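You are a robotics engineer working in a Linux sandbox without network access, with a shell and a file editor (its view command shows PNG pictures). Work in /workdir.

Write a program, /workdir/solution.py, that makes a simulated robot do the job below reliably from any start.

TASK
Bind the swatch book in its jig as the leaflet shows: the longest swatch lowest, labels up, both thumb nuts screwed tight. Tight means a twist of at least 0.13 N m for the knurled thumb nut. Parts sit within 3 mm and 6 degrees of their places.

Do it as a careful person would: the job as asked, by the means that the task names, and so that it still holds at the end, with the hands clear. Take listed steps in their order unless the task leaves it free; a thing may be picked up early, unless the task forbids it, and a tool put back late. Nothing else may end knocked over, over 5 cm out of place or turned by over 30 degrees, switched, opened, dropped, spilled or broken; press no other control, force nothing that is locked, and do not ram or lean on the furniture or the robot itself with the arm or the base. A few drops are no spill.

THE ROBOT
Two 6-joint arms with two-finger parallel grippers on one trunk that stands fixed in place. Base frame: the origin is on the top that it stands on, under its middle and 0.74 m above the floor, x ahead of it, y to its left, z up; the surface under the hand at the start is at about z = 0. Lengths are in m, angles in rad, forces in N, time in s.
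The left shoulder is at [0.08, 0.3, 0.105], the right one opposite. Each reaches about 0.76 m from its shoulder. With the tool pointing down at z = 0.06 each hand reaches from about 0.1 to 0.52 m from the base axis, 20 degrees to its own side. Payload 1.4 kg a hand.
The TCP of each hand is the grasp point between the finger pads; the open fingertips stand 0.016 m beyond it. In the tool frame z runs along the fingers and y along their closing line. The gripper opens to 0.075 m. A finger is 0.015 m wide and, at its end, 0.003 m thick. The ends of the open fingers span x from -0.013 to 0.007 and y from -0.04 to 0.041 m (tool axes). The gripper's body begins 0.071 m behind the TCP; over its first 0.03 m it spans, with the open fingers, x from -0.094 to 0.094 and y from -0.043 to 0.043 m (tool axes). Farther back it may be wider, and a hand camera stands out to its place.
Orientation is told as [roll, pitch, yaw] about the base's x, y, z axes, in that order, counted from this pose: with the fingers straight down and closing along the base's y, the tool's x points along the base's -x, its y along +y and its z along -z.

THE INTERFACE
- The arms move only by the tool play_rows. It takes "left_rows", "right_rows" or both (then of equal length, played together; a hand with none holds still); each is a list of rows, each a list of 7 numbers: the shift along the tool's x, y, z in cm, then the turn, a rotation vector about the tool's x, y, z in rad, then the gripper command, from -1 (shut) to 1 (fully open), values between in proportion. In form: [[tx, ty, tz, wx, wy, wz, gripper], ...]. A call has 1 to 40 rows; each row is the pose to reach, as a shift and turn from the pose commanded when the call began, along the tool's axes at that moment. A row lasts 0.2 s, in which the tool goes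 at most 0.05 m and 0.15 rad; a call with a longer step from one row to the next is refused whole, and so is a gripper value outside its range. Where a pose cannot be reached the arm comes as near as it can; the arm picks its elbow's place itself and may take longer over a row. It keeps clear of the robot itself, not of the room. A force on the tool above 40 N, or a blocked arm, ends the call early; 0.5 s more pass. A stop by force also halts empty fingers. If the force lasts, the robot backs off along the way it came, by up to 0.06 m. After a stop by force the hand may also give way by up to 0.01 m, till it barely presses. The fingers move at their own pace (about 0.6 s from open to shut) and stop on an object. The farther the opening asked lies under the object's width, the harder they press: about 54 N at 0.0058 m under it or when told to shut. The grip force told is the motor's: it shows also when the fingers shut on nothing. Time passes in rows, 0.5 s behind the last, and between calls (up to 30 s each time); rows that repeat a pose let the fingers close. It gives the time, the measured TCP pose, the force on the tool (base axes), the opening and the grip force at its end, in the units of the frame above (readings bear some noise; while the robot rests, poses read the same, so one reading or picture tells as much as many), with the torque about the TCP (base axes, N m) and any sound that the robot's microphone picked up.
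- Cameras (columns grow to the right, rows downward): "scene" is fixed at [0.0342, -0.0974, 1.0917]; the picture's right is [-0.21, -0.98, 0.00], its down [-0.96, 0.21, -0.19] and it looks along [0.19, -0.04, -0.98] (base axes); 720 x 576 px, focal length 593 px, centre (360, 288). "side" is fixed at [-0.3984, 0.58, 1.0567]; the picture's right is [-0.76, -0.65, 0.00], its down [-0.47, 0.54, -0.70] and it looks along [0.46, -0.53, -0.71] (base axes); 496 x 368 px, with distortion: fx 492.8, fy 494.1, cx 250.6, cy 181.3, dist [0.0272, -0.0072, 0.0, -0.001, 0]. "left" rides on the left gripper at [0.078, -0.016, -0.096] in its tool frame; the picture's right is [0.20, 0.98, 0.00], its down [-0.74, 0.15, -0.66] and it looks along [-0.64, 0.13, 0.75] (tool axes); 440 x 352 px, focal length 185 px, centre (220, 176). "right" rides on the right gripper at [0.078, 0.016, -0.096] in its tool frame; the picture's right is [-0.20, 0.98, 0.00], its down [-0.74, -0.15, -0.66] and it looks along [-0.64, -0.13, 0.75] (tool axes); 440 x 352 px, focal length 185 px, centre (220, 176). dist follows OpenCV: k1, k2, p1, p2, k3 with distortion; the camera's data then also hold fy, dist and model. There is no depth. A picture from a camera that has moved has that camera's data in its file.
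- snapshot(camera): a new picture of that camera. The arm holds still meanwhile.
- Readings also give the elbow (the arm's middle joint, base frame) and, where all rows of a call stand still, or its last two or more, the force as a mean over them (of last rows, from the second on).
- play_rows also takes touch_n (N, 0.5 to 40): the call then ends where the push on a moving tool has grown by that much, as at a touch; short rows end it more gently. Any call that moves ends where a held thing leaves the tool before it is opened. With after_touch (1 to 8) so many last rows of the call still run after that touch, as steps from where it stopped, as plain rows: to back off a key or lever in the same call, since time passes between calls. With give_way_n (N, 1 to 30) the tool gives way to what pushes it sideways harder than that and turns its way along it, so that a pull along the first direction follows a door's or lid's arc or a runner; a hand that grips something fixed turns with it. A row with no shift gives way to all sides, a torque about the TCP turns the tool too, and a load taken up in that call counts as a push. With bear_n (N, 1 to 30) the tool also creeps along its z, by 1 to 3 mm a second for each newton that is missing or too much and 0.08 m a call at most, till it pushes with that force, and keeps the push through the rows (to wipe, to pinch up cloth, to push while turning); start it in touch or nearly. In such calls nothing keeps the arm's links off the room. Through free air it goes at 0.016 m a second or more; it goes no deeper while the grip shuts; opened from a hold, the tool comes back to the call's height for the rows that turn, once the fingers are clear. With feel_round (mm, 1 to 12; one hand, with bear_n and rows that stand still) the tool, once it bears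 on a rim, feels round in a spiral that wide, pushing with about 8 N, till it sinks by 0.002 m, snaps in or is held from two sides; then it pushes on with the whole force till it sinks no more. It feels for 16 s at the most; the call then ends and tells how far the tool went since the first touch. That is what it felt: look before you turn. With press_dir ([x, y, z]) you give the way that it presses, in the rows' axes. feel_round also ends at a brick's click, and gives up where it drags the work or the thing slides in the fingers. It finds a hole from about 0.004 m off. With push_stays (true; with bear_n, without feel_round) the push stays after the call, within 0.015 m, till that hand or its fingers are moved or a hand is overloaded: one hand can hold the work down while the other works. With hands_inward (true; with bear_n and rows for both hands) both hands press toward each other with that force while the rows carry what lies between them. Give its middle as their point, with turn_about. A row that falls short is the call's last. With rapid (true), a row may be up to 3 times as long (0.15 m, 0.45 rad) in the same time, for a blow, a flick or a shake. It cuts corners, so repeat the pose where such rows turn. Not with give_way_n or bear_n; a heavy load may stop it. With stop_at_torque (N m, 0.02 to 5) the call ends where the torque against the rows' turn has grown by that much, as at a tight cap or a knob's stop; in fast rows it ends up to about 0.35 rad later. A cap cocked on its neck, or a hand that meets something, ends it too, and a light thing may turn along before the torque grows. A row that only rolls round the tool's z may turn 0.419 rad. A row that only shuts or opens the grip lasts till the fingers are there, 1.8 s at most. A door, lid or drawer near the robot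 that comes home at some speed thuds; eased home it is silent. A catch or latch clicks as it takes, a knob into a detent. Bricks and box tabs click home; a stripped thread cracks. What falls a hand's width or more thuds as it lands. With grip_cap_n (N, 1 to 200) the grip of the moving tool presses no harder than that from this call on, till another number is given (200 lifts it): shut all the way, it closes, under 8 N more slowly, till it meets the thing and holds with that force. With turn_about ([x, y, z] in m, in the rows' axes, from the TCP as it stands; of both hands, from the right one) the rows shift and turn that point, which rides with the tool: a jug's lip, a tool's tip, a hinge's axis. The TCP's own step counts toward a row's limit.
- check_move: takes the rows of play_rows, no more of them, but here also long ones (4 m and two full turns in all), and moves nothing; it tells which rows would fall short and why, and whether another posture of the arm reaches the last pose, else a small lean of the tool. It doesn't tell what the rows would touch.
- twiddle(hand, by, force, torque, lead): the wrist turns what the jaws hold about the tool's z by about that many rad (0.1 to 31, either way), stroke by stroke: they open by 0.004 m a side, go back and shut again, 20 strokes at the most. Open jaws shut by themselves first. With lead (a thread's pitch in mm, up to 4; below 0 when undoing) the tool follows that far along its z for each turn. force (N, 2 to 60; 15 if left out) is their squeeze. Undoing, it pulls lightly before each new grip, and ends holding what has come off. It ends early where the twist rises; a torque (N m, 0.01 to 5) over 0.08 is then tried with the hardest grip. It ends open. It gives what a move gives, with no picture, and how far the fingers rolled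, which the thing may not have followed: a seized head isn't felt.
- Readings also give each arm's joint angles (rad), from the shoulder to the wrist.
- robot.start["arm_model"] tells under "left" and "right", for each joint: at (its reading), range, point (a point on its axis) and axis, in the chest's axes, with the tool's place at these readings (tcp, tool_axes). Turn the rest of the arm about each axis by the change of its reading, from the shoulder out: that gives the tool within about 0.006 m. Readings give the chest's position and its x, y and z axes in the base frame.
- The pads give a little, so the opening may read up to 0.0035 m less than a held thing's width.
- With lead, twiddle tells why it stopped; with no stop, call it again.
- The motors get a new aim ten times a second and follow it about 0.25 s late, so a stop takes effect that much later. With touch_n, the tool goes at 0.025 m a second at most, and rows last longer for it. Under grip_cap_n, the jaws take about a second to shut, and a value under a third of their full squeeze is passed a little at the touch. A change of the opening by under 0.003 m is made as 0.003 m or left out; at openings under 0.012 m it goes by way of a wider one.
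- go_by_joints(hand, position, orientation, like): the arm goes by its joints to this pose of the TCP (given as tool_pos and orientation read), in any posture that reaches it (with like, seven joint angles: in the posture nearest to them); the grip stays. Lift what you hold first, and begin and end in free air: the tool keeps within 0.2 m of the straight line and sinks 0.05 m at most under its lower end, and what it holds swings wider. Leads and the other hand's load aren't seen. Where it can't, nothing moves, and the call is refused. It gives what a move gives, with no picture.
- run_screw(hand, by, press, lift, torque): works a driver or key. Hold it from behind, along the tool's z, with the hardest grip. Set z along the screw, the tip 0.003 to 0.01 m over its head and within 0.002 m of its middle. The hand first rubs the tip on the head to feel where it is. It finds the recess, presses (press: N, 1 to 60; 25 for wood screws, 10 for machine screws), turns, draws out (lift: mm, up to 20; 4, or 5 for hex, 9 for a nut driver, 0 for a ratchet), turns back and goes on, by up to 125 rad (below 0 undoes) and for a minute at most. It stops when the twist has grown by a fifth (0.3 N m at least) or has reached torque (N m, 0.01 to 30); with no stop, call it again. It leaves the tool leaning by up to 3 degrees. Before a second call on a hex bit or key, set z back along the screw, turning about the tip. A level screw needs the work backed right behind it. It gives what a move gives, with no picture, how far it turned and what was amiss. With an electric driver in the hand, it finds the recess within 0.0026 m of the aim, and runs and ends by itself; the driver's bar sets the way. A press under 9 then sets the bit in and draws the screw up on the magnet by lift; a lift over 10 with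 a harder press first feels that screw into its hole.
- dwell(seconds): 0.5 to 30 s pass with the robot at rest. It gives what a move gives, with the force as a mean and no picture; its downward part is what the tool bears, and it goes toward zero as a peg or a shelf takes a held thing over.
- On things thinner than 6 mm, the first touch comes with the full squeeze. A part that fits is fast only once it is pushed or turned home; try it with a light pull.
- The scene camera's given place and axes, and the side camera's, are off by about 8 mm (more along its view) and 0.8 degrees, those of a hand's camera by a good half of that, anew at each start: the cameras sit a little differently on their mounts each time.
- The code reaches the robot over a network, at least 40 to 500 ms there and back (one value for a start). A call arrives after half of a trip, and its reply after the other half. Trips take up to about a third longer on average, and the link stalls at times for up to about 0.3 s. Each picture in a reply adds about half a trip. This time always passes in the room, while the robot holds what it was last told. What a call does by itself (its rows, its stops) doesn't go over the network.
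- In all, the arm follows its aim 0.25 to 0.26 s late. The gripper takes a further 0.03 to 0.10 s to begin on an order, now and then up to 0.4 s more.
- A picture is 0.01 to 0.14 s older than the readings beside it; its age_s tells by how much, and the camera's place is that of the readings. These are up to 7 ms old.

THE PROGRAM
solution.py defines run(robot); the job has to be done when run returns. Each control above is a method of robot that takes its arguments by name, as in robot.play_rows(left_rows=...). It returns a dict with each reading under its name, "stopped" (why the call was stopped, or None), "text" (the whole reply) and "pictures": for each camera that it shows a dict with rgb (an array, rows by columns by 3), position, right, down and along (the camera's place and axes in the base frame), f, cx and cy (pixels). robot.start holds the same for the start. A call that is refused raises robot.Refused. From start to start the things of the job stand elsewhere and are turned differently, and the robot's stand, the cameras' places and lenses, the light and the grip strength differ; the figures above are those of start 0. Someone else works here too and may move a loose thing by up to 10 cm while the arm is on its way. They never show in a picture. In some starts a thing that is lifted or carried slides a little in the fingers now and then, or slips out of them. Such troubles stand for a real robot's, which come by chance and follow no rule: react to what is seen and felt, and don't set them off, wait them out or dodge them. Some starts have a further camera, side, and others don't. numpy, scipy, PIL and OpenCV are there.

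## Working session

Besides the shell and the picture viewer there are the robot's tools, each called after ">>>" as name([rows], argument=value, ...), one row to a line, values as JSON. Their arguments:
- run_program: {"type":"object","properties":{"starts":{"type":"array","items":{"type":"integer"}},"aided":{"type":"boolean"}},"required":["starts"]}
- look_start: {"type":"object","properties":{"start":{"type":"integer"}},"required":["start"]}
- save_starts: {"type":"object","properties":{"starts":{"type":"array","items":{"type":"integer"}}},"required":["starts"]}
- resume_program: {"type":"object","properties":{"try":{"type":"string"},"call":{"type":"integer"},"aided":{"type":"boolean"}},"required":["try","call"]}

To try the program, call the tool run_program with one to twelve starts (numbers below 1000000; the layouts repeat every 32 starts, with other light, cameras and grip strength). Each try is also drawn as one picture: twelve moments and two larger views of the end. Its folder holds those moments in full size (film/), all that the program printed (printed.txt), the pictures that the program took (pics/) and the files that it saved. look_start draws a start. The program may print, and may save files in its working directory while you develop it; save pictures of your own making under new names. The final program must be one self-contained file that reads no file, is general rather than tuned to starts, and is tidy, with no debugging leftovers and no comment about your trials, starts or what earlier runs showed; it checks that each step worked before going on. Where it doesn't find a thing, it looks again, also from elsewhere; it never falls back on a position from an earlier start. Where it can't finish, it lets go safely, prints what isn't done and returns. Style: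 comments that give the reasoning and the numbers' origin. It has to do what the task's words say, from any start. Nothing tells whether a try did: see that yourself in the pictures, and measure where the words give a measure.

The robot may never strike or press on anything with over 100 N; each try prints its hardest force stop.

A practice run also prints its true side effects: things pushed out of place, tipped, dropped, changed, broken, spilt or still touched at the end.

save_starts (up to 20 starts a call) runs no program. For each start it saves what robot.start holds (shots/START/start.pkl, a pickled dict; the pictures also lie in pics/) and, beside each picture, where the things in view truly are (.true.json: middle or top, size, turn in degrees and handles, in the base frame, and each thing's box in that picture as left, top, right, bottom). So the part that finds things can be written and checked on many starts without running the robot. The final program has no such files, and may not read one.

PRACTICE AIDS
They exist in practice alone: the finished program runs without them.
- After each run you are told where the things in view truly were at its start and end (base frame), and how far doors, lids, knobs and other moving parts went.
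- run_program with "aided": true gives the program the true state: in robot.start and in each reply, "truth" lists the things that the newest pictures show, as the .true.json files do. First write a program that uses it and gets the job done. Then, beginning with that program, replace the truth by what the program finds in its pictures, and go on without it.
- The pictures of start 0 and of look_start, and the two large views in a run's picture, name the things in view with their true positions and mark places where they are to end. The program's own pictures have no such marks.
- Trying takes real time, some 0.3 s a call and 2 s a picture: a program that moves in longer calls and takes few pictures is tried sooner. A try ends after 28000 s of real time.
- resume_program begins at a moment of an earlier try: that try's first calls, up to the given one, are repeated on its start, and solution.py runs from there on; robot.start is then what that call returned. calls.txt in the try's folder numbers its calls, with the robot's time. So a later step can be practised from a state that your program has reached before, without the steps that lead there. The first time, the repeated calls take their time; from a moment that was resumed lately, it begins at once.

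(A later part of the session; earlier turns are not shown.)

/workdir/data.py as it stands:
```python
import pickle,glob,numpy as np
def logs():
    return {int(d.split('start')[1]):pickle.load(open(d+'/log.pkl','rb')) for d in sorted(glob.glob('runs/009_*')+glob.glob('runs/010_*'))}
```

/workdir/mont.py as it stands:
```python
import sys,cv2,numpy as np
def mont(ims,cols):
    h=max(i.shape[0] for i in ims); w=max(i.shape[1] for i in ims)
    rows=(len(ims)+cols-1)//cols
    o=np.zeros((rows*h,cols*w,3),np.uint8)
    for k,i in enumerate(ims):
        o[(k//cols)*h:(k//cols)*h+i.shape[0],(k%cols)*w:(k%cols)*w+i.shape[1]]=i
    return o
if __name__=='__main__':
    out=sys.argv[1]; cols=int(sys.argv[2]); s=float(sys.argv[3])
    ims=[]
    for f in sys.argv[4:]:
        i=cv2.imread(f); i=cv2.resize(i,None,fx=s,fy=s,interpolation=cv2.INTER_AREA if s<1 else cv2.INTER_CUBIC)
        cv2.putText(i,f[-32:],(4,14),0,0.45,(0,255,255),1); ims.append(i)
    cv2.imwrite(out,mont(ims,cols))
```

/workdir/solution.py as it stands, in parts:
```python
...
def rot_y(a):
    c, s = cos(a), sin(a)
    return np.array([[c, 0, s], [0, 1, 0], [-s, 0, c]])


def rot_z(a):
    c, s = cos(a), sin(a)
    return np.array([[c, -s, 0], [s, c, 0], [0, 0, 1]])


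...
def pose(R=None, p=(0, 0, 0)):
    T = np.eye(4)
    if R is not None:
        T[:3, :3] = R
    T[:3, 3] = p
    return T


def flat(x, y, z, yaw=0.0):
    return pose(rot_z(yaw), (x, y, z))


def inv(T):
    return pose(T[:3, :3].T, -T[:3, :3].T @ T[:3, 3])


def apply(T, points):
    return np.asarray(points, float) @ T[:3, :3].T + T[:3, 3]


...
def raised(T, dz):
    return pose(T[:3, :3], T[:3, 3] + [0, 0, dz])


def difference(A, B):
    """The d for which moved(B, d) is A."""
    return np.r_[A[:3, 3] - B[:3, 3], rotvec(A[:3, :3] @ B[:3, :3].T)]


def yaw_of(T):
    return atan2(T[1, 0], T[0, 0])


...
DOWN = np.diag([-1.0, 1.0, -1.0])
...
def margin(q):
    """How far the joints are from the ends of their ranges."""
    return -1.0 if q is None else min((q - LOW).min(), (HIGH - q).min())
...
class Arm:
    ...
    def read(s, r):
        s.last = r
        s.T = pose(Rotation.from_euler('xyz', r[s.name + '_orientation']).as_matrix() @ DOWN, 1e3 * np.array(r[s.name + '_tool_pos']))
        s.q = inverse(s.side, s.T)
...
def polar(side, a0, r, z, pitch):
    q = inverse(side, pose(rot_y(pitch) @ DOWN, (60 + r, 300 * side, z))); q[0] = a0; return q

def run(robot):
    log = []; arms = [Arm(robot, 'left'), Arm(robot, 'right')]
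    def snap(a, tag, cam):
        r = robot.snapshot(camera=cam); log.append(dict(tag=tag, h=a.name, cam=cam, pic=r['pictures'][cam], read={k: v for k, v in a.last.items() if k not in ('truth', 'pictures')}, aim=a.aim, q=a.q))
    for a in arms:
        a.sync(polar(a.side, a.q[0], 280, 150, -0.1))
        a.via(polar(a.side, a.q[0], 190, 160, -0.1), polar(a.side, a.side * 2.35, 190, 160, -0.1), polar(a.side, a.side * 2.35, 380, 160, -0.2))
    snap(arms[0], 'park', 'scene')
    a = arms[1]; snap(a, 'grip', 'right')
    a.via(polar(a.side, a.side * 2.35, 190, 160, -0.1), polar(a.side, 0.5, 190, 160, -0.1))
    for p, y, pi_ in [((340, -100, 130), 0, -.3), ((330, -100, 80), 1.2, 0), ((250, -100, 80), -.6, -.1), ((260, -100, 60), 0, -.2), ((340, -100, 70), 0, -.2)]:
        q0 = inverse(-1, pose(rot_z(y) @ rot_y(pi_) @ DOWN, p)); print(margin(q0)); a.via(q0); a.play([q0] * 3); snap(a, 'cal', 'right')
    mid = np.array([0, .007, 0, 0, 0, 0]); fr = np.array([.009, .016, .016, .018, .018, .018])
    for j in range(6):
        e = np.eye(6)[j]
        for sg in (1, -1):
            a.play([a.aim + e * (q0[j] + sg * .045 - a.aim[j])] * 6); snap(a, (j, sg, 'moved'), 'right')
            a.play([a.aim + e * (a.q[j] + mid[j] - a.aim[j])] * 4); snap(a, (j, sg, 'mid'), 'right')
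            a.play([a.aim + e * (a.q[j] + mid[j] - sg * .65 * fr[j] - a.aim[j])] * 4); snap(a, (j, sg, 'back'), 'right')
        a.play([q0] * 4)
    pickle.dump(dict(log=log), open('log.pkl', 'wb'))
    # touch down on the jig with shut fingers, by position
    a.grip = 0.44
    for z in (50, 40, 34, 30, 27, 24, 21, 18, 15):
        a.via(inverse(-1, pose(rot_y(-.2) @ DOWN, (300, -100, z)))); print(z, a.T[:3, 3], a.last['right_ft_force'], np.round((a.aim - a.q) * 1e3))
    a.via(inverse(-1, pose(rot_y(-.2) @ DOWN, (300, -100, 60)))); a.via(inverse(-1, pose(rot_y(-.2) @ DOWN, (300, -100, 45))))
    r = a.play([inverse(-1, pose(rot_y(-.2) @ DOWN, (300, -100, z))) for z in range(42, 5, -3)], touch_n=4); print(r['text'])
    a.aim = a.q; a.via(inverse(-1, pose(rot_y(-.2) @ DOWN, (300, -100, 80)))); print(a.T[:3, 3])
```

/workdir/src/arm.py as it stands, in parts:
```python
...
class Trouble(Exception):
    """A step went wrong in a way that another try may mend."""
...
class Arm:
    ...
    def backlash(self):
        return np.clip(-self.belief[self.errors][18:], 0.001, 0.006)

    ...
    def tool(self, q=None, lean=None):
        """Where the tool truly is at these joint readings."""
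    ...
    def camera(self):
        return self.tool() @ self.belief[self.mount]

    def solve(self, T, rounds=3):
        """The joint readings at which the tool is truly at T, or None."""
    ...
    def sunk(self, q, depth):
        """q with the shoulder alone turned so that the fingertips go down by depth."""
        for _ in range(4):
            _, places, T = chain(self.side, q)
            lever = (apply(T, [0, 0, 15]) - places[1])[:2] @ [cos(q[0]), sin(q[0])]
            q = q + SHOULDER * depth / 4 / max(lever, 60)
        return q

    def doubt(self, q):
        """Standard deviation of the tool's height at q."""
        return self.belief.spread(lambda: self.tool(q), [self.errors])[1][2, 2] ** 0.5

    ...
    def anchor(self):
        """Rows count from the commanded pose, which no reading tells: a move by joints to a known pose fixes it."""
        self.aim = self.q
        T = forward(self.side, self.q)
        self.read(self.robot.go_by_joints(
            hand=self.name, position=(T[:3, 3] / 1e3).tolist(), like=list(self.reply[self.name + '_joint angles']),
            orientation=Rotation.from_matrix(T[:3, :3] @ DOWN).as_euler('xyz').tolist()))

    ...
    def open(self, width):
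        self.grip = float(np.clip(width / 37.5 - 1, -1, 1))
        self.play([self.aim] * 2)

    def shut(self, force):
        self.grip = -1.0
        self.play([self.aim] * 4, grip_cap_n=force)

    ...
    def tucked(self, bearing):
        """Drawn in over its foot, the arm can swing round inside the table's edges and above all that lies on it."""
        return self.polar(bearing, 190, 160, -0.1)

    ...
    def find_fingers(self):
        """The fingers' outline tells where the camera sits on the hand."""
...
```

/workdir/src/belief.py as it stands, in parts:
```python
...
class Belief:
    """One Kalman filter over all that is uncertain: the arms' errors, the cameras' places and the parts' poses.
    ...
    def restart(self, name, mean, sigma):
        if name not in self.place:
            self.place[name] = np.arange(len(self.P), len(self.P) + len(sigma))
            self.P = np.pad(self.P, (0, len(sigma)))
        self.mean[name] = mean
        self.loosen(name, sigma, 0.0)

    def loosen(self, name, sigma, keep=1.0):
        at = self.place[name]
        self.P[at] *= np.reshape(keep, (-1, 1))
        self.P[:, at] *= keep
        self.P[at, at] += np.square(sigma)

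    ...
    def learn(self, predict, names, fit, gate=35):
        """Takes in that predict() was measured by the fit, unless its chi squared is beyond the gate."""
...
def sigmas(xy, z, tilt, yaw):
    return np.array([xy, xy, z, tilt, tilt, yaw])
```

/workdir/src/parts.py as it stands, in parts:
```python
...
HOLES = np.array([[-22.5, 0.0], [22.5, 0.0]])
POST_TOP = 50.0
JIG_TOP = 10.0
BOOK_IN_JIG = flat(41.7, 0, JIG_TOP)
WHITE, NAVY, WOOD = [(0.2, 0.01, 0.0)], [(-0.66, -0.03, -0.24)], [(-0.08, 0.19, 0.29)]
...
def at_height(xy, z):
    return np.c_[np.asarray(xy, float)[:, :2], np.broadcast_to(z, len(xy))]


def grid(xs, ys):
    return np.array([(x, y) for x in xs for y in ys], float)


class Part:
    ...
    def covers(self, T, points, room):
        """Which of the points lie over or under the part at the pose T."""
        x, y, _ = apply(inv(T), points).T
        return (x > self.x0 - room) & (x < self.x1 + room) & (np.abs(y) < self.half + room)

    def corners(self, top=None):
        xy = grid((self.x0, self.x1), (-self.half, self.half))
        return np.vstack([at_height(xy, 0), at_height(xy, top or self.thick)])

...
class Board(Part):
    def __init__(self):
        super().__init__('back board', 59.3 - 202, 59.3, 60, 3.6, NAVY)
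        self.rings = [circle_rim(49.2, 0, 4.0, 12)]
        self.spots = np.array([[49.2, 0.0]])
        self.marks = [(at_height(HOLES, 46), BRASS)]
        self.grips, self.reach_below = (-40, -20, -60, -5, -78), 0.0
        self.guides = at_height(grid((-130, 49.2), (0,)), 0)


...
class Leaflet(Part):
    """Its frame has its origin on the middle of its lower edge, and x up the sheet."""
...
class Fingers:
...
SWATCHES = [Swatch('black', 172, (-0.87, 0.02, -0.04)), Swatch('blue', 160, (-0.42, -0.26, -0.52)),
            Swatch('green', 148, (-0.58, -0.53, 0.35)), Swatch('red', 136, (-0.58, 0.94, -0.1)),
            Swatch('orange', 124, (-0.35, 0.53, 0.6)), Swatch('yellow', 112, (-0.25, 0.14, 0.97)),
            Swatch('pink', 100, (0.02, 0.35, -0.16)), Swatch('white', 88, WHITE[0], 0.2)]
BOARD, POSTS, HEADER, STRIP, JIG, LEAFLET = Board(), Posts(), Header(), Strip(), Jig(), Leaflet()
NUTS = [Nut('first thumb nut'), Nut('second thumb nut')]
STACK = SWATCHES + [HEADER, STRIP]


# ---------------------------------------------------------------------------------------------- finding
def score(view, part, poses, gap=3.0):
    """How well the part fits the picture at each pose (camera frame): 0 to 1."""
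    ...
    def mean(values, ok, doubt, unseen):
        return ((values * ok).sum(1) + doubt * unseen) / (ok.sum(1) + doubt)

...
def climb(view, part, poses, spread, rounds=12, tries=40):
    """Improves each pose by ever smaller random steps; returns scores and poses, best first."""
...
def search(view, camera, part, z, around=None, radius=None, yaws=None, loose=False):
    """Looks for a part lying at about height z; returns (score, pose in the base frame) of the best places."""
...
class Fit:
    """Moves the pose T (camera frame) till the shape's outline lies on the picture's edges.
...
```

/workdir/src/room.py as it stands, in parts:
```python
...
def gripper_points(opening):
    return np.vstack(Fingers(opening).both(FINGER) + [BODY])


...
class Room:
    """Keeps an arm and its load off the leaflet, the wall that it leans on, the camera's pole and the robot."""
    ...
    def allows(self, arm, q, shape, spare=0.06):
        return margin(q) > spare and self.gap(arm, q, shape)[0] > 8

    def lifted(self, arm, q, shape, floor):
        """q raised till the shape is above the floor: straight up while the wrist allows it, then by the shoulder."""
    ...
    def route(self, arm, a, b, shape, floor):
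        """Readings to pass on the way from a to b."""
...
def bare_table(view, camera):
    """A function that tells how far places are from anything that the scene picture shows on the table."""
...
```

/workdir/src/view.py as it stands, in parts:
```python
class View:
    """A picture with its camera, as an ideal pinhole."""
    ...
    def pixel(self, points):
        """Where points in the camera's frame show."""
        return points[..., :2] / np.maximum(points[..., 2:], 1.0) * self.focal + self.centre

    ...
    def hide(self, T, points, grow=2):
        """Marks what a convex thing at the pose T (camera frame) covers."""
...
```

```bash
cd /workdir; cat > src/eyes.py <<'EOF'


# ---------------------------------------------------------------------------------------------- what is where
def find_near(view, part, T, S, slack):
    """Fits a part that is believed at T (camera frame, covariance S) but may be off by slack along its own axes."""
    own = np.kron(np.eye(2), T[:3, :3])
    wide = 1.5 * S + own @ np.diag(slack ** 2) @ own.T
    rng = np.random.default_rng(0)
    draws = rng.multivariate_normal(np.zeros(6), wide, 1500) * np.linspace(0, 1.4, 1500)[:, None] ** 0.5
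    poses = np.tile(T, (len(draws), 1, 1))
    poses[:, :3, :3] = Rotation.from_rotvec(draws[:, 3:]).as_matrix() @ T[:3, :3]
    poses[:, :3, 3] += draws[:, :3]
    spread = np.minimum(np.sqrt(np.diag(own.T @ wide @ own)), sigmas(5, 4, 0.07, 0.07))
    scores, poses = climb(view, part, poses[np.argsort(-score(view, part, poses, 5.0))[:6]], spread)
    fits = [Fit(view, part, start, T, wide) for start in (T, poses[0])]
    fit = max(fits, key=lambda fit: fit.agree)
    if fit.agree:
        fit.score = score(view, part, fit.T[None], 2.5)[0]
        note('  find', part.name, 'score', scores[0], fit.score, 'agree', fits[0].agree, fits[1].agree, 'off', own.T @ difference(fit.T, T) * [1, 1, 1, 100, 100, 100])  # dev
    return fit if fit.agree > 0.5 and fit.score > 0.45 else None


class World:
    """Where the parts are: lying about, in a hand or in the book."""

    def __init__(self, belief):
        self.belief = belief
        self.lying, self.bound, self.misses = [], [], []
        # Parts that may lie on others, the uppermost last. The white swatch has no slot on the rests.
        self.strays = [SWATCHES[-1]]

    def level(self):
        """Height of the book's top over the board's underside."""
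        return sum(part.thick for part in self.bound if part not in NUTS)

    def lose(self, part):
        if part in self.lying:
            self.lying.remove(part)
        self.strays = [other for other in self.strays if other is not part] + [part]

    def in_scene(self, name):
        return inv(self.belief['scene']) @ self.belief[name]

    def refine(self, view, part):
        T, S = self.belief.spread(lambda: self.in_scene(part.name), ['scene', part.name])
        fit = Fit(view, part, T, T, S, (2, 1.5, 1.5))
        if fit.agree > 0.4:
            self.belief.learn(lambda: self.in_scene(part.name), ['scene', part.name], fit)

    def find_jig(self, view):
        # The task puts the scene camera's errors at 8 mm, more along its view, and 0.8 degrees.
        self.belief.restart('scene', view.T, sigmas(10, 14, 0.016, 0.016))
        found = search(view, view.T, JIG, 0)
        if not found or found[0][0] < 0.55:
            return False
        T = found[0][1]
        T = flat(*T[:2, 3], 0, (yaw_of(T) + pi / 2) % pi - pi / 2)
        self.belief.restart(JIG.name, T, sigmas(40, 0.2, 0.001, 0.3))
        self.refine(view, JIG)
        # The leaflet stands behind the jig, and its pose is kept in the jig's frame.
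        starts = [self.in_scene(JIG.name) @ flat(x, y, 6, yaw) @ pose(rot_y(-Leaflet.LEAN))
                  for x, y in grid(range(150, 230, 15), range(-60, 61, 20)) for yaw in (-0.08, 0, 0.08)]
        sheet = climb(view, LEAFLET, np.array(starts), np.array([6, 6, 6, 0.03, 0, 0.03]), tries=20)[1][0]
        self.belief.restart(LEAFLET.name, inv(self.in_scene(JIG.name)) @ sheet, np.zeros(6))
        note('jig', found[0][0], self.belief[JIG.name][:3, 3], yaw_of(T), 'leaflet', self.belief[LEAFLET.name][:3, 3])  # dev
        return True

    def find_in_scene(self, view, part, on_others=False):
        """Searches the whole table. What is known is left out, unless the part may have fallen on it."""
        shown = view.hidden.copy()
        view.hide(self.in_scene(JIG.name) @ self.belief[LEAFLET.name], LEAFLET.corners())
        for other in self.lying + self.bound[:1]:
            alike = np.linalg.norm(np.subtract(other.colours[0], part.colours[0])) < 0.35
            if not on_others or (alike and other in self.lying):
                view.hide(self.in_scene(other.name), other.corners(POST_TOP if other is BOARD else None), 1)
        stray = part in self.strays
        z = 8 if stray else 0 if part is BOARD or part in NUTS else REST_TOP
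        found = search(view, self.belief['scene'], part, z)
        # A place where the hand has already looked in vain counts for less.
        found = [(fits - 0.1 * sum(np.linalg.norm(T[:2, 3] - at) < 25 for missed, at in self.misses if missed is part), T)
                 for fits, T in found]
        fits, T = max(found, key=lambda entry: entry[0], default=(0, None))
        note('scene', part.name, fits, T[:3, 3] if fits else '', yaw_of(T) if fits else '')  # dev
        if fits > 0.58:
            yaw = yaw_of(T)
            if not part.two_ended:
                # The header and the strip keep the way round that they had on their rest.
                was = yaw_of(self.belief.mean.get(part.name, self.belief[JIG.name]))
                yaw = was + (yaw - was + pi / 2) % pi - pi / 2
            tilt = 0.001 if part in NUTS else 0.12 if stray else 0.02
            self.belief.restart(part.name, flat(*T[:2, 3], z, yaw), sigmas(40, 8 if stray else 2, tilt, 0.3))
            self.refine(view, part)
            self.lying.append(part)
        view.hidden = shown

    def overlap(self, a, b, room):
        A, B = self.belief[a.name], self.belief[b.name]
        return b.covers(B, apply(A, at_height(a.rim, 0)), room).any() or a.covers(A, apply(B, at_height(b.rim, 0)), room).any()

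    def lies_on(self, part):
        """A stray part that has to go before this one can be lifted or, for the jig, before it can be used."""
        later = self.strays[self.strays.index(part) + 1:] if part in self.strays else self.strays
        return next((other for other in later[::-1] if other in self.lying and self.overlap(other, part, 3)), None)

    def in_the_way(self, part, points):
        """A lying part that these points of the gripper would meet."""
        for other in self.lying:
            if other is not part:
                T = self.belief[other.name]
                heights = apply(inv(T), points)[:, 2]
                if (other.covers(T, points, 2) & (heights < other.thick - 2)).any():
                    return other
                if other is BOARD and (POSTS.covers(T, points, 12) & (heights < POST_TOP + 6)).any():
                    return other
        return None

    def from_hand(self, arm, name):
        return (lambda: inv(arm.camera()) @ self.belief[name]), arm.names + [name]

    def hide_strays(self, arm, view, part):
        for other in self.strays:
            if other is not part and other in self.lying:
                view.hide(inv(arm.camera()) @ self.belief[other.name], other.corners())

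    def see_lying(self, arm, part):
        view = arm.view()
        predict, names = self.from_hand(arm, part.name)
        slack = sigmas(7, 1, 0.001, 0.001) if part in NUTS else sigmas(7, 2, 0.02, 0.08)
        fit = find_near(view, part, *self.belief.spread(predict, names), slack)
        if not fit:
            self.misses.append((part, self.belief[part.name][:2, 3]))
            self.lose(part)
            raise Trouble(f'the {part.name} is not where it was')
        if not self.belief.learn(predict, names, fit):
            note('  moved', self.belief.surprise)  # dev
            self.belief.restart(part.name, arm.camera() @ fit.T, sigmas(20, 8, 0.001 if part in NUTS else 0.1, 0.3))
            self.belief.learn(predict, names, fit)

    def see_held(self, arm, view):
        """Measures how the part sits in the fingers, where it may have slid or swung."""
        def predict():
            return inv(self.belief[arm.mount]) @ self.belief['held']

        part, names = arm.held, [arm.mount, 'held']
        self.belief.loosen('held', [0.2, 0.05, 0.15, 0.001, 0.005, 0.001])
        slack = np.array([3, 0.5, 2, 0.01, 0.06, 0.01])
        fit = find_near(view, part, *self.belief.spread(predict, names), slack)
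        fit = fit or find_near(view, part, *self.belief.spread(predict, names), 4 * slack)
        if fit and not self.belief.learn(predict, names, fit, 20):
            note('  slid', self.belief.surprise)  # dev
            self.belief.loosen('held', slack)
            self.belief.learn(predict, names, fit, np.inf)
        view.hide(predict(), part.corners(POST_TOP if part is BOARD else None), 3)
        return fit is not None

    def see_book(self, arm, view):
        """Places the hand against the jig, and the posts in the jig."""
        predict, names = self.from_hand(arm, BOARD.name)
        shown = view.hidden.copy()
        self.hide_strays(arm, view, JIG)
        if self.bound:
            view.hide(predict(), BOARD.corners(self.level()), 2)
        jig = self.from_hand(arm, JIG.name)
        fit = find_near(view, JIG, *self.belief.spread(*jig), sigmas(1, 1, 0.005, 0.005))
        seen = bool(fit) and self.belief.learn(*jig, fit)
        note('  jig', seen, self.belief.surprise)  # dev
        view.hidden = shown
        if self.bound:
            T, S = self.belief.spread(predict, names)
            fit = Fit(view, POSTS, T, T, S + np.diag(sigmas(0.5, 0.3, 0.002, 0.01) ** 2), (3, 2, 1.5))
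            if fit.agree > 0.5:
                self.belief.learn(predict, names, fit)
            if fit.agree: note('  posts', fit.agree, self.belief.surprise, difference(inv(self.belief[JIG.name]) @ self.belief[BOARD.name], BOOK_IN_JIG) * [1, 1, 1, 100, 100, 100])  # dev
        return seen
EOF
cat > src/job.py <<'EOF'


# ---------------------------------------------------------------------------------------------- the job
GRIP_FORCE = 25
PARKED = 2.35


def grasps(part):
    """Poses of the tool in the part's frame, each with a cost: upright and between the holes is best."""
    for turn in np.arange(12) * pi / 6 if part in NUTS else (0, pi):
        for pitch in np.radians((0, -10, 10, -20, 20, -30)):
            R = rot_z(turn) @ rot_y(pitch) @ DOWN
            pad, lowest = R @ [0, 0, 12], (FINGER @ R.T)[:, 2].min()
            for rank, x in enumerate(part.grips):
                yield pose(R, (x - pad[0], -pad[1], -part.reach_below - lowest)), 4 * pitch ** 2 + 0.25 * rank


def strain(q):
    """A cost that grows as a joint nears the end of its range."""
    return 4 * max(0.25 - margin(q), 0)


def opening_for(part):
    return min(2 * part.half + 15, 75)


class Job:
    def __init__(self, robot):
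        self.robot, self.belief = robot, Belief()
        self.arms = [Arm(robot, self.belief, name) for name in ('left', 'right')]
        self.room, self.world = Room(self.belief), World(self.belief)
        self.greys, self.tried = [], []

    # ------------------------------------------------------------------------------------------ getting about
    def shape(self, arm, part=None, in_hand=None):
        """Points on the gripper and on what it holds, in the tool's frame."""
        if part is None and arm.held:
            part, in_hand = arm.held, self.belief['held']
        if part is None:
            return gripper_points(arm.opening)
        return np.vstack([gripper_points(opening_for(part)), apply(in_hand, at_height(part.rim[::4], 0))])

    def reach(self, arm, T):
        q = arm.solve(T)
        if margin(q) < 0.02:
            raise Trouble(f'the {arm.name} arm cannot take up the pose')
        return q

    def travel(self, arm, q):
        """Takes the arm over everything to a place above q; the other arm goes out of the way first."""
        for other in self.arms:
            if other is not arm:
                self.park(other)
        if arm.parked:
            arm.parked = False
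            arm.go(arm.tucked(arm.q[0]), 1.5)
            arm.go(self.tucked_near(arm, q), 1.5)
        shape = self.shape(arm)
        floor = CEILING + min(2.5 * arm.doubt(q), 30)
        start, end = (self.room.lifted(arm, at, shape, floor) for at in (arm.q, q))
        if np.abs(start - arm.q).max() > 0.01:
            arm.go(self.room.lifted(arm, arm.q, shape, self.room.gap(arm, arm.q, shape)[1] + 12), 0.5, True)
            arm.go(start)
        for stop in self.room.route(arm, start, end, shape, floor):
            arm.go(stop, 1.0 if arm.held else 1.4)

    @staticmethod
    def tucked_near(arm, q):
        # Further inwards than 0.6 rad the tucked wrist would come near the camera's pole.
        return arm.tucked(arm.side * max(arm.side * q[0], -0.6))

    def park(self, arm, bearing=PARKED):
        """Swings the arm aside, out of the scene camera's view and the other arm's way."""
        if arm.parked == bearing:
            return
        if arm.parked or JIG.name not in self.belief.mean:
            arm.go(arm.tucked(arm.q[0]), 1.5)
        else:
            self.travel(arm, self.tucked_near(arm, arm.q))
        arm.parked = True
        arm.go(arm.tucked(arm.side * bearing), 1.5)
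        if bearing == PARKED:
            arm.go(arm.polar(arm.side * bearing, 380, 160, -0.2), 1.5)
        arm.parked = bearing

    def overview(self, bearing=PARKED):
        for arm in self.arms:
            self.park(arm, bearing)
        return View(self.robot.snapshot(camera='scene')['pictures']['scene'], self.greys)

    def survey(self, needed):
        """Finds the parts whose places are unknown. The arms hide some of the table, so they shift for more looks."""
        world = self.world
        for bearing in (PARKED, 1.5, 0.3):
            view = self.overview(bearing)
            if JIG.name not in self.belief.mean and not world.find_jig(view):
                continue
            for part in SEARCH_ORDER:
                if part not in world.lying + world.bound:
                    world.find_in_scene(view, part)
            if needed not in world.lying:
                world.lose(needed)
                world.find_in_scene(view, needed, on_others=True)
            if needed in world.lying:
                return
        raise Trouble(f'the {needed.name} is nowhere to be seen')

    # ------------------------------------------------------------------------------------------ planning
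    def book(self):
        return self.belief[BOARD.name] if self.world.bound else self.belief[JIG.name] @ BOOK_IN_JIG

    def places(self, part):
        """Poses in the book's frame at which the part may be brought in, and the height at which it ends."""
        if part is BOARD:
            return [flat(0, 0, FENCE)], 0
        if part in NUTS:
            post = HOLES[sum(other in NUTS for other in self.world.bound)]
            return [flat(*post, POST_TOP, turn) for turn in np.arange(24) * pi / 12], self.world.level()
        return [flat(0, 0, POST_TOP)], self.world.level()

    def binding(self, arm, part, G):
        """The cost of binding the part from the grasp G, and the place to bring it to; None if it can't be done."""
        if part in NUTS and G[2, 2] > -cos(0.08):
            return None
        places, end = self.places(part)
        shape, options = self.shape(arm, part, inv(G)), []
        for place in places:
            qs = [arm.solve(self.book() @ raised(place, dz) @ G, 1) for dz in (0, end - place[2, 3])]
            if all(self.room.allows(arm, q, shape) for q in qs):
                options.append((max(map(strain, qs)) + (0.3 * abs(qs[0][5]) if part in NUTS else 0), place))
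        return min(options, key=lambda option: option[0], default=None)

    def pickings(self, part):
        """The ways to pick the part up, best first: cost, arm, grasp, whether it can go straight on, an obstacle."""
        options = []
        for arm in self.arms:
            fingers = gripper_points(opening_for(part))
            for G, cost in grasps(part):
                T = self.belief[part.name] @ G
                q = arm.solve(T, 1)
                if self.room.allows(arm, q, fingers):
                    obstacle = self.world.in_the_way(part, apply(T, fingers))
                    binding = self.binding(arm, part, G)
                    cost += strain(q) + (cost + binding[0] if binding else 3) + 20 * bool(obstacle)
                    cost += sum(0.5 for before in self.tried if before[:2] == (part, arm) and np.allclose(before[2], G))
                    options.append((cost + 0.1 * bool(arm.parked), arm, G, bool(binding), obstacle))
        return sorted(options, key=lambda option: option[0])

    def free_spot(self, arm, part, G, clearance):
        """A bare place on the table to lay the part down, from which one of the arms can then bind it."""
        ends = [(2 * cost + binding[0], other, H) for other in self.arms for H, cost in grasps(part)
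                if (binding := self.binding(other, part, H))]
        ends = sorted(ends, key=lambda end: end[0])[:24]
        outline = at_height(np.vstack([part.rim[::2, :2], part.face]), 0)
        middles, options = grid(np.arange(60, 520, 20), np.arange(-560, 561, 20)), []
        known = [(other, self.belief[other.name]) for other in self.world.lying + [JIG] if other is not part]
        for yaw in np.arange(24) * pi / 12:
            points = (outline @ rot_z(yaw).T)[None] + at_height(middles, 0)[:, None]
            room = clearance(points).min(1)
            for other, T in known:
                room[other.covers(T, points.reshape(-1, 3), 14).reshape(len(middles), -1).any(1)] = 0
            for middle, free in zip(middles[room > 12], room[room > 12]):
                T = flat(*middle, 0, yaw)
                q = arm.solve(T @ G, 0)
                if margin(q) > 0.08:
                    cost = strain(q) + 8 / free + np.linalg.norm(middle - self.book()[:2, 3]) / 600
                    onward = [(end + strain(r), other, r) for end, other, H in ends if margin(r := other.solve(T @ H, 0)) > 0.08]
                    options += [(cost + end, T, q, other, r) for end, other, r in onward]
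        for _, T, q, other, r in sorted(options, key=lambda option: option[0])[:3000]:
            if self.room.allows(arm, q, self.shape(arm, part, inv(G))) and self.room.allows(other, r, gripper_points(75), 0.08):
                return T
        return None

    # ------------------------------------------------------------------------------------------ fine moves
    def approach(self, arm, goal, frame, guides, gaps, look, tolerance):
        """Brings a frame that rides with the tool to gaps[-1] above its goal, so that the shoulder alone lands it there.

        The big joints stick and then jump by millimetres. So the wrist takes out the last error, and the landing
        is left to one joint while friction holds the other five."""
        def miss(q):
            lean = np.where(SHOULDER, 1, arm.lean)
            for _ in range(3):
                off = apply(inv(goal()) @ arm.tool(q, lean) @ frame(), guides) - guides
                q = arm.sunk(q, off[:, 2].mean())
            return off[:, :2].ravel()

        def step_to(gap):
            arm.go(arm.sunk(self.reach(arm, goal() @ inv(frame())), -gap), 0.6)

        for gap in gaps:
            step_to(gap)
            look()
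        for _ in range(4):
            moved_by = np.abs(miss(arm.q)).max()
            for _ in range(8):
                error = miss(arm.q)
                note('  trim', error, 'h', self.height(arm, goal(), frame()))  # dev
                if np.abs(error).max() < tolerance:
                    break
                slope = np.array([miss(arm.q + 0.01 * way) - error for way in np.eye(6)[3:]]).T / 0.01
                step = np.linalg.solve(slope.T @ slope + 20 * np.eye(3), -slope.T @ error)
                if np.abs(step[:2]).max() > 0.025 or abs(self.height(arm, goal(), frame()) - gaps[-1]) > 0.5 * gaps[-1]:
                    step_to(gaps[-1])
                    continue
                wanted = np.abs(step) * np.abs(slope).max(0) > 0.45 * tolerance
                step += arm.backlash()[3:] * (np.sign(step) - arm.lean[3:])
                arm.go(arm.q + np.r_[0, 0, 0, wanted * np.sign(step) * np.maximum(np.abs(step), 0.0012)], 0.3)
            if moved_by < max(tolerance, 0.6):
                break
            look()

    @staticmethod
    def height(arm, goal, frame):
        return (inv(goal) @ arm.tool() @ frame)[2, 3]

    def sink(self, arm, goal, frame, depth):
        """Lowers the frame by the shoulder to depth under its goal; tells how far it fell short. The arm gives
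        about 0.6 N a millimetre, so meeting something on the way is gentle."""
        arm.go(arm.sunk(arm.q, self.height(arm, goal, frame) + depth), 0.3, True)
        return self.height(arm, goal, frame) + depth

    # ------------------------------------------------------------------------------------------ handling
    def pick(self, arm, part, G):
        def goal():
            return self.belief[part.name] @ flat(*(G @ [0, 0, 12, 1])[:2], 0)

        def look():
            self.world.see_lying(arm, part)

        frame = inv(G) @ flat(*(G @ [0, 0, 12, 1])[:2], 0)
        self.tried.append((part, arm, G))
        self.travel(arm, self.reach(arm, self.belief[part.name] @ G))
        arm.open(opening_for(part))
        look()
        guides = np.zeros((1, 3)) if part in NUTS else at_height(HOLES, 0)
        self.approach(arm, goal, lambda: frame, guides, (part.thick + 28, part.thick + 8), look, 1.2)
        short = self.sink(arm, goal(), frame, 0)
        if short > 1:
            short = self.sink(arm, goal(), frame, short)- short
        note('  down, short', short)  # dev
        arm.shut(GRIP_FORCE)
        note('  shut', arm.opening, arm.reply[arm.name + '_grasp_force'])  # dev
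        # The pads give by up to 3.5 mm.
        if not -4 < arm.opening - 2 * part.half < 2:
            arm.open(opening_for(part))
            raise Trouble(f'the fingers missed the {part.name}')
        # The fingers centre the part and turn it parallel to them.
        actual = inv(self.belief[part.name]) @ arm.tool()
        held = inv(pose(G[:3, :3], actual[:3, 3]))
        held[1, 3] = 0
        self.belief.restart('held', held, np.array([1.2, 0.4, 1.0, 0.02, 0.04, 0.001 if part in NUTS else 0.01]))
        arm.held = part
        self.world.lying.remove(part)

    def look_at_held(self, arm):
        view = arm.view()
        if not self.world.see_held(arm, view):
            raise Trouble(f'the {arm.held.name} is not to be seen in the fingers')
        return view

    def let_go(self, arm):
        part, arm.held = arm.held, None
        arm.open(opening_for(part))

    def lay_down(self, arm, spot):
        part = arm.held
        self.travel(arm, self.reach(arm, spot @ inv(self.belief['held'])))
        self.look_at_held(arm)
        held = self.belief['held']
        q = self.reach(arm, spot @ inv(held))
        gap = 6 + min(2.5 * arm.doubt(q), 15)
        arm.go(arm.sunk(q, -gap), 0.6)
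        for depth in np.arange(4 - gap, gap + 8, 4):
            if self.sink(arm, spot, held, depth) > 3.5:
                break
        T = arm.tool() @ held
        note('  laid', T[:3, 3], 'depth', depth)  # dev
        self.let_go(arm)
        self.belief.restart(part.name, flat(*T[:2, 3], 0, yaw_of(T)), sigmas(5, 0.2, 0.002, 0.05))
        self.world.lying.append(part)
        if part in self.world.strays:
            self.world.strays.remove(part)

    def over_book(self, arm, place, gaps, tolerance):
        def look():
            self.world.see_book(arm, self.look_at_held(arm))

        self.approach(arm, lambda: self.book() @ place, lambda: self.belief['held'], arm.held.guides, gaps, look, tolerance)

    def carry_to_book(self, arm, place):
        """The held part hides the posts from above, so they are first measured from further back."""
        T = self.book() @ place @ inv(self.belief['held'])
        back = pose(None, 70 * flat(0, 0, 0, yaw_of(T))[:3, 0]) @ T
        q = arm.solve(back)
        if not self.room.allows(arm, q, self.shape(arm)):
            q = self.reach(arm, T)
        self.travel(arm, q)
        self.world.see_book(arm, self.look_at_held(arm))

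    def lower(self, arm, place, end):
        """Straight down to the height end, in steps short enough for friction not to bend the way."""
        start = self.height(arm, self.book(), self.belief['held'])
        for z in np.linspace(start, end, int(abs(start - end) / 8) + 2)[1:]:
            arm.go(self.reach(arm, self.book() @ raised(place, z - place[2, 3]) @ inv(self.belief['held'])), 0.3, True)
            note('  lower', z, difference(inv(self.book()) @ arm.tool() @ self.belief['held'], raised(place, z - place[2, 3])) * [1, 1, 1, 100, 100, 100])  # dev
        return self.height(arm, self.book(), self.belief['held']) - end

    def tips_below(self):
        return max(-apply(inv(self.belief['held']), FINGER)[:, 2].min(), 0)

    def seat_board(self, arm, place):
        self.carry_to_book(arm, place)
        self.over_book(arm, place, (25, 6), 0.45)
        short = self.sink(arm, self.book() @ place, self.belief['held'], 2)
        note('  board short', short)  # dev
        short = self.lower(arm, place, 0)
        note('  board short', short)  # dev
        self.let_go(arm)
        self.belief.restart(BOARD.name, self.book(), sigmas(1.5, 1.5, 0.02, 0.01))
        arm.go(arm.sunk(arm.q, -30), 0.6)
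        view = arm.view()
        self.world.see_book(arm, view)
        predict, names = self.world.from_hand(arm, BOARD.name)
        fit = find_near(view, BOARD, *self.belief.spread(predict, names), sigmas(2, 2, 0.03, 0.02))
        off = difference(inv(self.book()) @ arm.camera() @ fit.T, np.eye(4)) if fit else np.full(6, 99)
        note('  board off', off * [1, 1, 1, 100, 100, 100])  # dev
        self.belief.restart(BOARD.name, self.book(), sigmas(0.8, 0.1, 0.001, 0.008))
        if fit:
            self.belief.learn(predict, names, fit)
        self.world.bound.append(BOARD)

    def enter(self, arm, place, depth):
        """Gets the held part's holes over the posts' tips. Where it lands on them instead, it tries a little beside."""
        for x, y in ((0, 0), (1.2, 0), (-1.2, 0), (0, 1.1), (0, -1.1), (2.2, 0), (-2.2, 0)):
            self.over_book(arm, flat(x, y, 0) @ place, (5,), 0.35)
            short = self.sink(arm, self.book() @ place, self.belief['held'], depth)
            before = self.belief['held']
            view = self.look_at_held(arm)
            slid = np.abs(apply(inv(before) @ self.belief['held'], arm.held.guides) - arm.held.guides).max()
            note('  enter', x, y, 'short', short, 'slid', slid, 'F', arm.reply[arm.name + '_ft_force'])  # dev
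            if short + slid < 0.55 * depth:
                return
            arm.go(arm.sunk(arm.q, -self.height(arm, self.book() @ place, self.belief['held']) * -1 - 8), 0.4)
        raise Trouble(f'the {arm.held.name} does not go on the posts')

    def thread(self, arm, place):
        part = arm.held
        self.carry_to_book(arm, place)
        self.enter(arm, place, 6)
        level = self.world.level()
        short = self.lower(arm, place, level + self.tips_below() + 1.5)
        self.let_go(arm)
        self.belief.loosen(BOARD.name, sigmas(0.5, 0, 0, 0.004))
        arm.go(arm.sunk(arm.q, -12), 0.5)
        arm.go(arm.sunk(self.reach(arm, self.book() @ place @ inv(self.belief['held'])), -8), 0.6)
        self.world.bound.append(part)
        view = arm.view()
        self.world.see_book(arm, view)
        T, S = self.belief.spread(*self.world.from_hand(arm, BOARD.name))
        fit = find_near(view, part, T @ flat(0, 0, level), S, sigmas(1.5, 2, 0.03, 0.03))
        off = difference(inv(T) @ fit.T, flat(0, 0, level)) if fit else np.full(6, 99)
        note('  on stack', part.name, 'short', short, 'off', off * [1, 1, 1, 100, 100, 100])  # dev

    def screw(self, arm, place):
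        nut = arm.held
        self.carry_to_book(arm, place)
        self.over_book(arm, place, (5,), 0.35)
        short = self.sink(arm, self.book() @ place, self.belief['held'], 4)
        note('  nut short', short)  # dev
        self.look_at_held(arm)
        arm.held = None
        for _ in range(4):
            reply = self.robot.twiddle(hand=arm.name, by=31, force=15, torque=0.2, lead=0.8)
            arm.read(reply)
            note('  twiddle', reply['text'][reply['text'].index('chest axes'):], self.height(arm, self.book(), self.belief['held']))  # dev
            arm.view()  # dev
            if reply['stopped']:
                break
        arm.anchor()
        arm.open(opening_for(nut))
        arm.go(arm.sunk(arm.q, -25), 0.5)
        self.world.bound.append(nut)
        self.world.see_book(arm, arm.view())

    # ------------------------------------------------------------------------------------------ the steps
    def advance(self, part):
        """One pick and place towards binding the part: it goes into the book or nearer, or something goes aside."""
        world = self.world
        if part not in world.lying:
            self.survey(part)
        wanted = part
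        part = world.lies_on(part) or world.lies_on(JIG) or part
        options = self.pickings(part)
        if options and options[0][4]:
            part = options[0][4]
            options = self.pickings(part)
        if not options:
            world.lose(part)
            raise Trouble(f'the {part.name} is out of reach')
        _, arm, G, direct, _ = options[0]
        spot = None
        if part is not wanted or not direct:
            clearance = bare_table(self.overview(), self.belief['scene'])
            for _, arm, G, _, _ in options[:8]:
                if (spot := self.free_spot(arm, part, G, clearance)) is not None:
                    break
            else:
                raise Trouble(f'there is no room to lay down the {part.name}')
        note('PICK', part.name, arm.name, 'cost', options[0][0], 'G', G[0, 3], np.degrees(asin(-G[0, 2])), 'flip', G[0, 0] > 0, 'spot', '' if spot is None else np.r_[spot[:2, 3], yaw_of(spot)], level=0)  # dev
        self.pick(arm, part, G)
        if spot is not None:
            return self.lay_down(arm, spot)
        place = self.binding(arm, part, G)[1]
        (self.seat_board if part is BOARD else self.screw if part in NUTS else self.thread)(arm, place)

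    def recover(self):
        for arm in self.arms:
            if arm.held:
                self.world.lose(arm.held)
                self.let_go(arm)

    def work(self):
        for arm in self.arms:
            arm.anchor()
        for arm in self.arms:
            self.park(arm)
            arm.find_fingers()
        self.survey(BOARD)
        for part in [BOARD] + STACK + NUTS:
            checkpoint(self, part)  # dev
            for _ in range(8):
                try:
                    self.advance(part)
                except Trouble as trouble:
                    note('TROUBLE', trouble, level=0)  # dev
                    self.recover()
                if part in self.world.bound:
                    break
            else:
                return
        for arm in self.arms:
            self.park(arm)


def run(robot):
    Job(robot).work()
EOF
python - <<'EOF'
s=open('/workdir/src/parts.py').read()
s=s.replace("JIG_TOP = 10.0\n","JIG_TOP, FENCE, REST_TOP = 10.0, 5.8, 12.0\n")
s=s.replace("STACK = SWATCHES + [HEADER, STRIP]\n","STACK = SWATCHES + [HEADER, STRIP]\n# Strong colours are found first and then left out, so that they can't be taken for the dull ones.\nSEARCH_ORDER = SWATCHES[1:7] + [BOARD, SWATCHES[0], SWATCHES[7], HEADER, STRIP] + NUTS\n")
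s=s.replace("(-40, -20, -60, -5, -78), 0.0","(-40, -20, -60, -5, -78), 1.2")
open('/workdir/src/parts.py','w').write(s)
EOF
cat > src/dev.py <<'EOF'


# dev hooks
import pickle, time, traceback
NOTES, VIEWS, CALLS, STATES = [], [], [], {}
def fmt(x):
    if isinstance(x, (np.ndarray, list, tuple)): return '[' + ' '.join(fmt(v) for v in np.ravel(x)) + ']'
    if isinstance(x, (float, np.floating)): return f'{x:.2f}' if abs(x) < 2 else f'{x:.1f}'
    return str(x)
def note(*a, level=1):
    NOTES.append((level, len(CALLS), ' '.join(map(fmt, a))))
def keep_view(view):
    VIEWS.append((len(CALLS), view.trace))
def checkpoint(job, part):
    pass
class Recorder:
    def __init__(s, robot): s.r = robot; s.start = robot.start; s.Refused = robot.Refused
    def __getattr__(s, name):
        def call(**kw):
            try: reply = getattr(s.r, name)(**kw)
            except s.r.Refused as e:
                CALLS.append((name, kw, {'refused': str(e)})); raise
            CALLS.append((name, kw, {k: ({c: {a: b for a, b in p.items() if a != 'rgb'} for c, p in v.items()} if k == 'pictures' else v) for k, v in reply.items()}))
            return reply
        return call
real_run = run
def run(robot):
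    try: real_run(Recorder(robot))
    except Exception:
        note('CRASH', traceback.format_exc()[-700:], level=0)
    finally:
        start = {k: v for k, v in robot.start.items() if k != 'pictures'}
        pickle.dump(dict(start=start, calls=CALLS, notes=NOTES, views=[(n, [(t[0].__class__.__name__,) + t[1:] for t in tr]) for n, tr in VIEWS]), open('log.pkl', 'wb'))
        open('notes.txt', 'w').write('\n'.join(f'{l} {n} {t}' for l, n, t in NOTES) + '\n')
        print('calls', len(CALLS), 'troubles', sum(t.startswith('TROUBLE') for _, _, t in NOTES), [t[-150:] for _, _, t in NOTES if t.startswith('CRASH')])
EOF
cat > build.py <<'EOF'
import sys
MODS=('base','view','parts','belief','arm','room','eyes','job')
def source(dev=True):
    s=''.join(open(f'/workdir/src/{n}.py').read() for n in MODS+(('dev',) if dev else ()))
    return s if dev else ''.join(l for l in s.splitlines(True) if not l.rstrip().endswith('# dev'))
if __name__=='__main__':
    s=source('final' not in sys.argv)
    for extra in sys.argv[1:]:
        if extra.endswith('.py'): s+=open(extra).read()
    compile(s,'solution.py','exec'); open('/workdir/solution.py','w').write(s); print(len(s.splitlines()),'lines')
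EOF
cat > t_plan.py <<'EOF'
from data import *
import sys,time,build,os
exec(build.source())
from mont import mont
L=logs(); ims=[]
class R:
    Refused=Exception
    def __init__(s,start): s.start=start
for s in list(map(int,sys.argv[1:])) or L:
    e=L[s]['log'][0]; J=Job(R(e['read'])); w=J.world; t0=time.time(); v=View(e['pic'],[])
    w.find_jig(v)
    for p in SEARCH_ORDER: w.find_in_scene(v,p)
    cl=bare_table(v,J.belief['scene']); out=[]
    im=v.rgb[...,::-1].astype(np.uint8).copy(); P=at_height(grid(np.arange(0,640,8.),np.arange(-720,720,8.)),0)
    for uv in v.pixel(apply(inv(J.belief['scene']),P[cl(P)>12])): cv2.circle(im,tuple(map(int,uv)),0,(0,255,0),-1)
    for p in [BOARD]+STACK+NUTS:
        if p not in w.lying: out.append(p.name[:3]+' MISSING'); w.bound.append(p); continue
        o=J.pickings(p); b=w.lies_on(p) or w.lies_on(JIG)
        if not o: out.append(p.name[:3]+' UNREACH')
        else:
            c,a,G,d,ob=o[0]; t=f"{p.name[:3]} {a.name[0]}{np.degrees(asin(-G[0,2])):.0f}{'f' if G[0,0]>0 else ''} {c:.1f}"+(' ON' if b else '')+(' OB '+ob.name[:3] if ob else '')
            if not d or b is p:
                sp=J.free_spot(a,p,G,cl); t+=' RELAY' if sp is not None else ' NOSPOT'
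                if sp is not None: cv2.polylines(im,[v.pixel(apply(inv(J.belief['scene'])@sp,at_height(p.rim,0))).astype(np.int32)],True,(0,0,255),1)
            out.append(t)
        w.lying.remove(p)
        if p is BOARD: J.belief.restart(BOARD.name,J.book(),sigmas(1,1,.01,.01))
        w.bound.append(p)
    print(s,J.belief['jig'][:2,3].round(),', '.join(out),f'{time.time()-t0:.0f}s',flush=True); cv2.imwrite(f'v/plan{s}.png',im[:480])
EOF
python build.py; (python t_plan.py 32 33 34 35 36 37 42 43 > v/p1.txt 2>&1 & python t_plan.py 46 47 48 50 55 58 59 62 > v/p2.txt 2>&1; wait); cat v/p1.txt v/p2.txt
```

```text
1591 lines
32 [ 322. -122.] bac l-10 0.9, bla r-0 0.0, blu r-0 0.0, gre l-30 2.2, red r-0 0.0, ora r-10 1.0, yel r-0 0.0, pin r-0 0.0, whi r-0 0.6, hea r-0 0.0, bin r-0 0.0, fir r-20 3.5 RELAY, sec r-10 3.1 RELAY 57s
33 [298. -48.] bac l-0 0.0, bla r-0 0.0, blu l-10 0.2, gre l-10 0.2, red r-0 0.0, ora l-10 0.2, yel r-0 0.0, pin r-0 0.0, whi r-0 0.0, hea r-0 0.0, bin r-0 0.0, fir r-0 0.0, sec r-0 0.3 43s
34 [285. 206.] bac l-0 0.0, bla l-0 0.0, blu l-0 0.0, gre l-0 0.0, red l-0 0.0, ora l-0 0.0, yel l-10 0.4, pin l20 3.5 RELAY, whi r-0f 3.0 RELAY, hea l-0 0.0, bin l-0 0.0, fir r-0 3.0 RELAY, sec l-0 0.0 62s
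35 [315. 209.] bac l-0 0.0, bla l-0 0.0 ON, blu l-0 0.0, gre l-0 0.0, red l-0 0.0, ora l-0 0.0, yel l-10 0.7, pin l-0 0.0, whi l-0f 3.0 RELAY, hea l-0 0.0, bin l-0 0.1, fir r-0 3.0 RELAY, sec r-0 3.0 RELAY 70s
36 [285.  10.] bac l-0 0.0, bla r-10 0.2, blu l-0 0.1, gre l-0 0.1, red l-0 0.1, ora l-0 0.1, yel r-10 0.2, pin l-0 0.1, whi r20f 4.2 RELAY, hea r-10 0.2, bin r-10 0.2, fir r-0 0.4, sec r-0 0.6 50s
37 [288.  -9.] bac r-20 1.0, bla r-0 0.1, blu l-0 0.3, gre l-10 0.2, red r-0 0.1, ora l10 3.1 RELAY, yel r-0 0.1, pin r-0 0.1, whi r10f 3.1 RELAY, hea r-0 0.1, bin r-0 0.1, fir r-10 3.1 RELAY, sec r-0 0.5 89s
42 [312. 102.] bac l-0 0.0 ON, bla r-20 1.1 ON, blu l-0 0.0 ON, gre l-0 0.0 ON, red l-0 0.0 ON, ora l-0 0.0 ON, yel r-20 1.1 ON, pin l-0 0.0 ON, whi l-0 0.0 ON RELAY, hea l-10 0.2, bin r-20 1.1, fir r-0 3.0 RELAY, sec r-0 3.0 RELAY 47s
43 [295. -11.] bac l-0 0.0 ON, bla r-0 0.2 ON, blu l-10 0.2 ON, gre l-10 0.2 ON, red r-0 0.2 ON, ora l-10 0.2 ON, yel r-0 0.2 ON, pin r-0 0.2 ON, whi l-0f 3.0 ON RELAY, hea r-0 0.2, bin r-0 0.2, fir r-0 0.2, sec r-0 0.5 31s
46 [ 380. -142.] bac r-0 0.0, bla r-10 0.2, blu r-10 0.2, gre r-10 0.2, red r-10 0.2, ora r-10 0.2, yel r-20 1.0, pin r-10 0.2, whi r10f 3.4 RELAY, hea r-10 0.3, bin l-20 3.5 RELAY, fir UNREACH, sec r-0f 0.5 62s
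47 [295. 194.] bac l10 0.5, bla l-10 0.2, blu l-0 0.0, gre l-0 0.0, red l-0 0.0, ora l-0 0.0, yel r-0 3.0 RELAY, pin l-0 0.0, whi l-0 0.0, hea l-0 0.0, bin l-10 0.2, fir r-0 3.0 RELAY, sec r-0 3.0 RELAY 57s
48 [294. -92.] bac l-10 0.2, bla r-0 0.0, blu r-10 0.2, gre l-20 1.0, red r-0 0.0, ora l-20 1.0, yel r-0 0.0, pin r-0 0.0, whi r-30 3.7, hea r-0 0.0, bin r-0 0.0, fir r-10 3.1 RELAY, sec MISSING 54s
50 [ 313. -208.] bac r-20 1.0 ON, bla r-0 0.0 ON, blu r-0 0.0 ON, gre r-10 0.2 ON, red r-0 0.0 ON, ora r-0 0.0 ON, yel r-0 0.0 ON, pin r-0 0.0 ON, whi r-0 0.0 ON RELAY, hea r-0 0.0, bin r-0 0.0, fir r-0 0.0, sec r-0 0.0 58s
55 [298. -10.] bac l-0 0.0, bla r-0 0.2, blu l-10 0.2, gre l-10 0.2, red r-0 0.2, ora l-10 0.2, yel r-0 0.2, pin l-10 0.2, whi r-0f 3.0 RELAY, hea MISSING, bin r-0 0.2, fir l26f 4.1 RELAY, sec r-0 0.5 71s
58 [289.   8.] bac l-0 0.0 ON, bla r-10 0.2 ON, blu l-0 0.1 ON, gre l-0 0.1 ON, red l-0 0.1 ON, ora l-0 0.1 ON, yel r-10 0.2 ON, pin l-0 0.1 ON, whi l-0f 3.0 ON RELAY, hea r-10 0.2, bin r-10 0.2, fir r-0 0.4, sec r-0 0.6 76s
59 [297. 204.] bac l-0 0.0, bla l-0 0.0, blu l-0 0.0, gre l-0 0.0, red l-0 0.0, ora l-0 0.0, yel r-0 3.0 RELAY, pin l-0 0.0, whi l-10 0.8, hea l-0 0.0, bin l-0 0.0, fir r-0 3.0 RELAY, sec r-10 3.1 RELAY 50s
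62 [311.   5.] bac l-0 0.0 ON, bla r-10 0.2 ON, blu l-10 0.2 ON, gre l-10 0.2 ON, red l-10 0.2 ON, ora l-10 0.2 ON, yel r-10 0.2 ON, pin l-10 0.2 ON, whi r-10 0.2 ON RELAY, hea r-10 0.2, bin r-10 0.2, fir r-0 0.5, sec r-0f 0.7 27s
```

```bash
cd /workdir; python -c "
import cv2
from mont import mont
cv2.imwrite('v/a.png',mont([cv2.imread(f'v/plan{s}.png') for s in (35,46,58,37)],2))"
```

```text
(no output)
```

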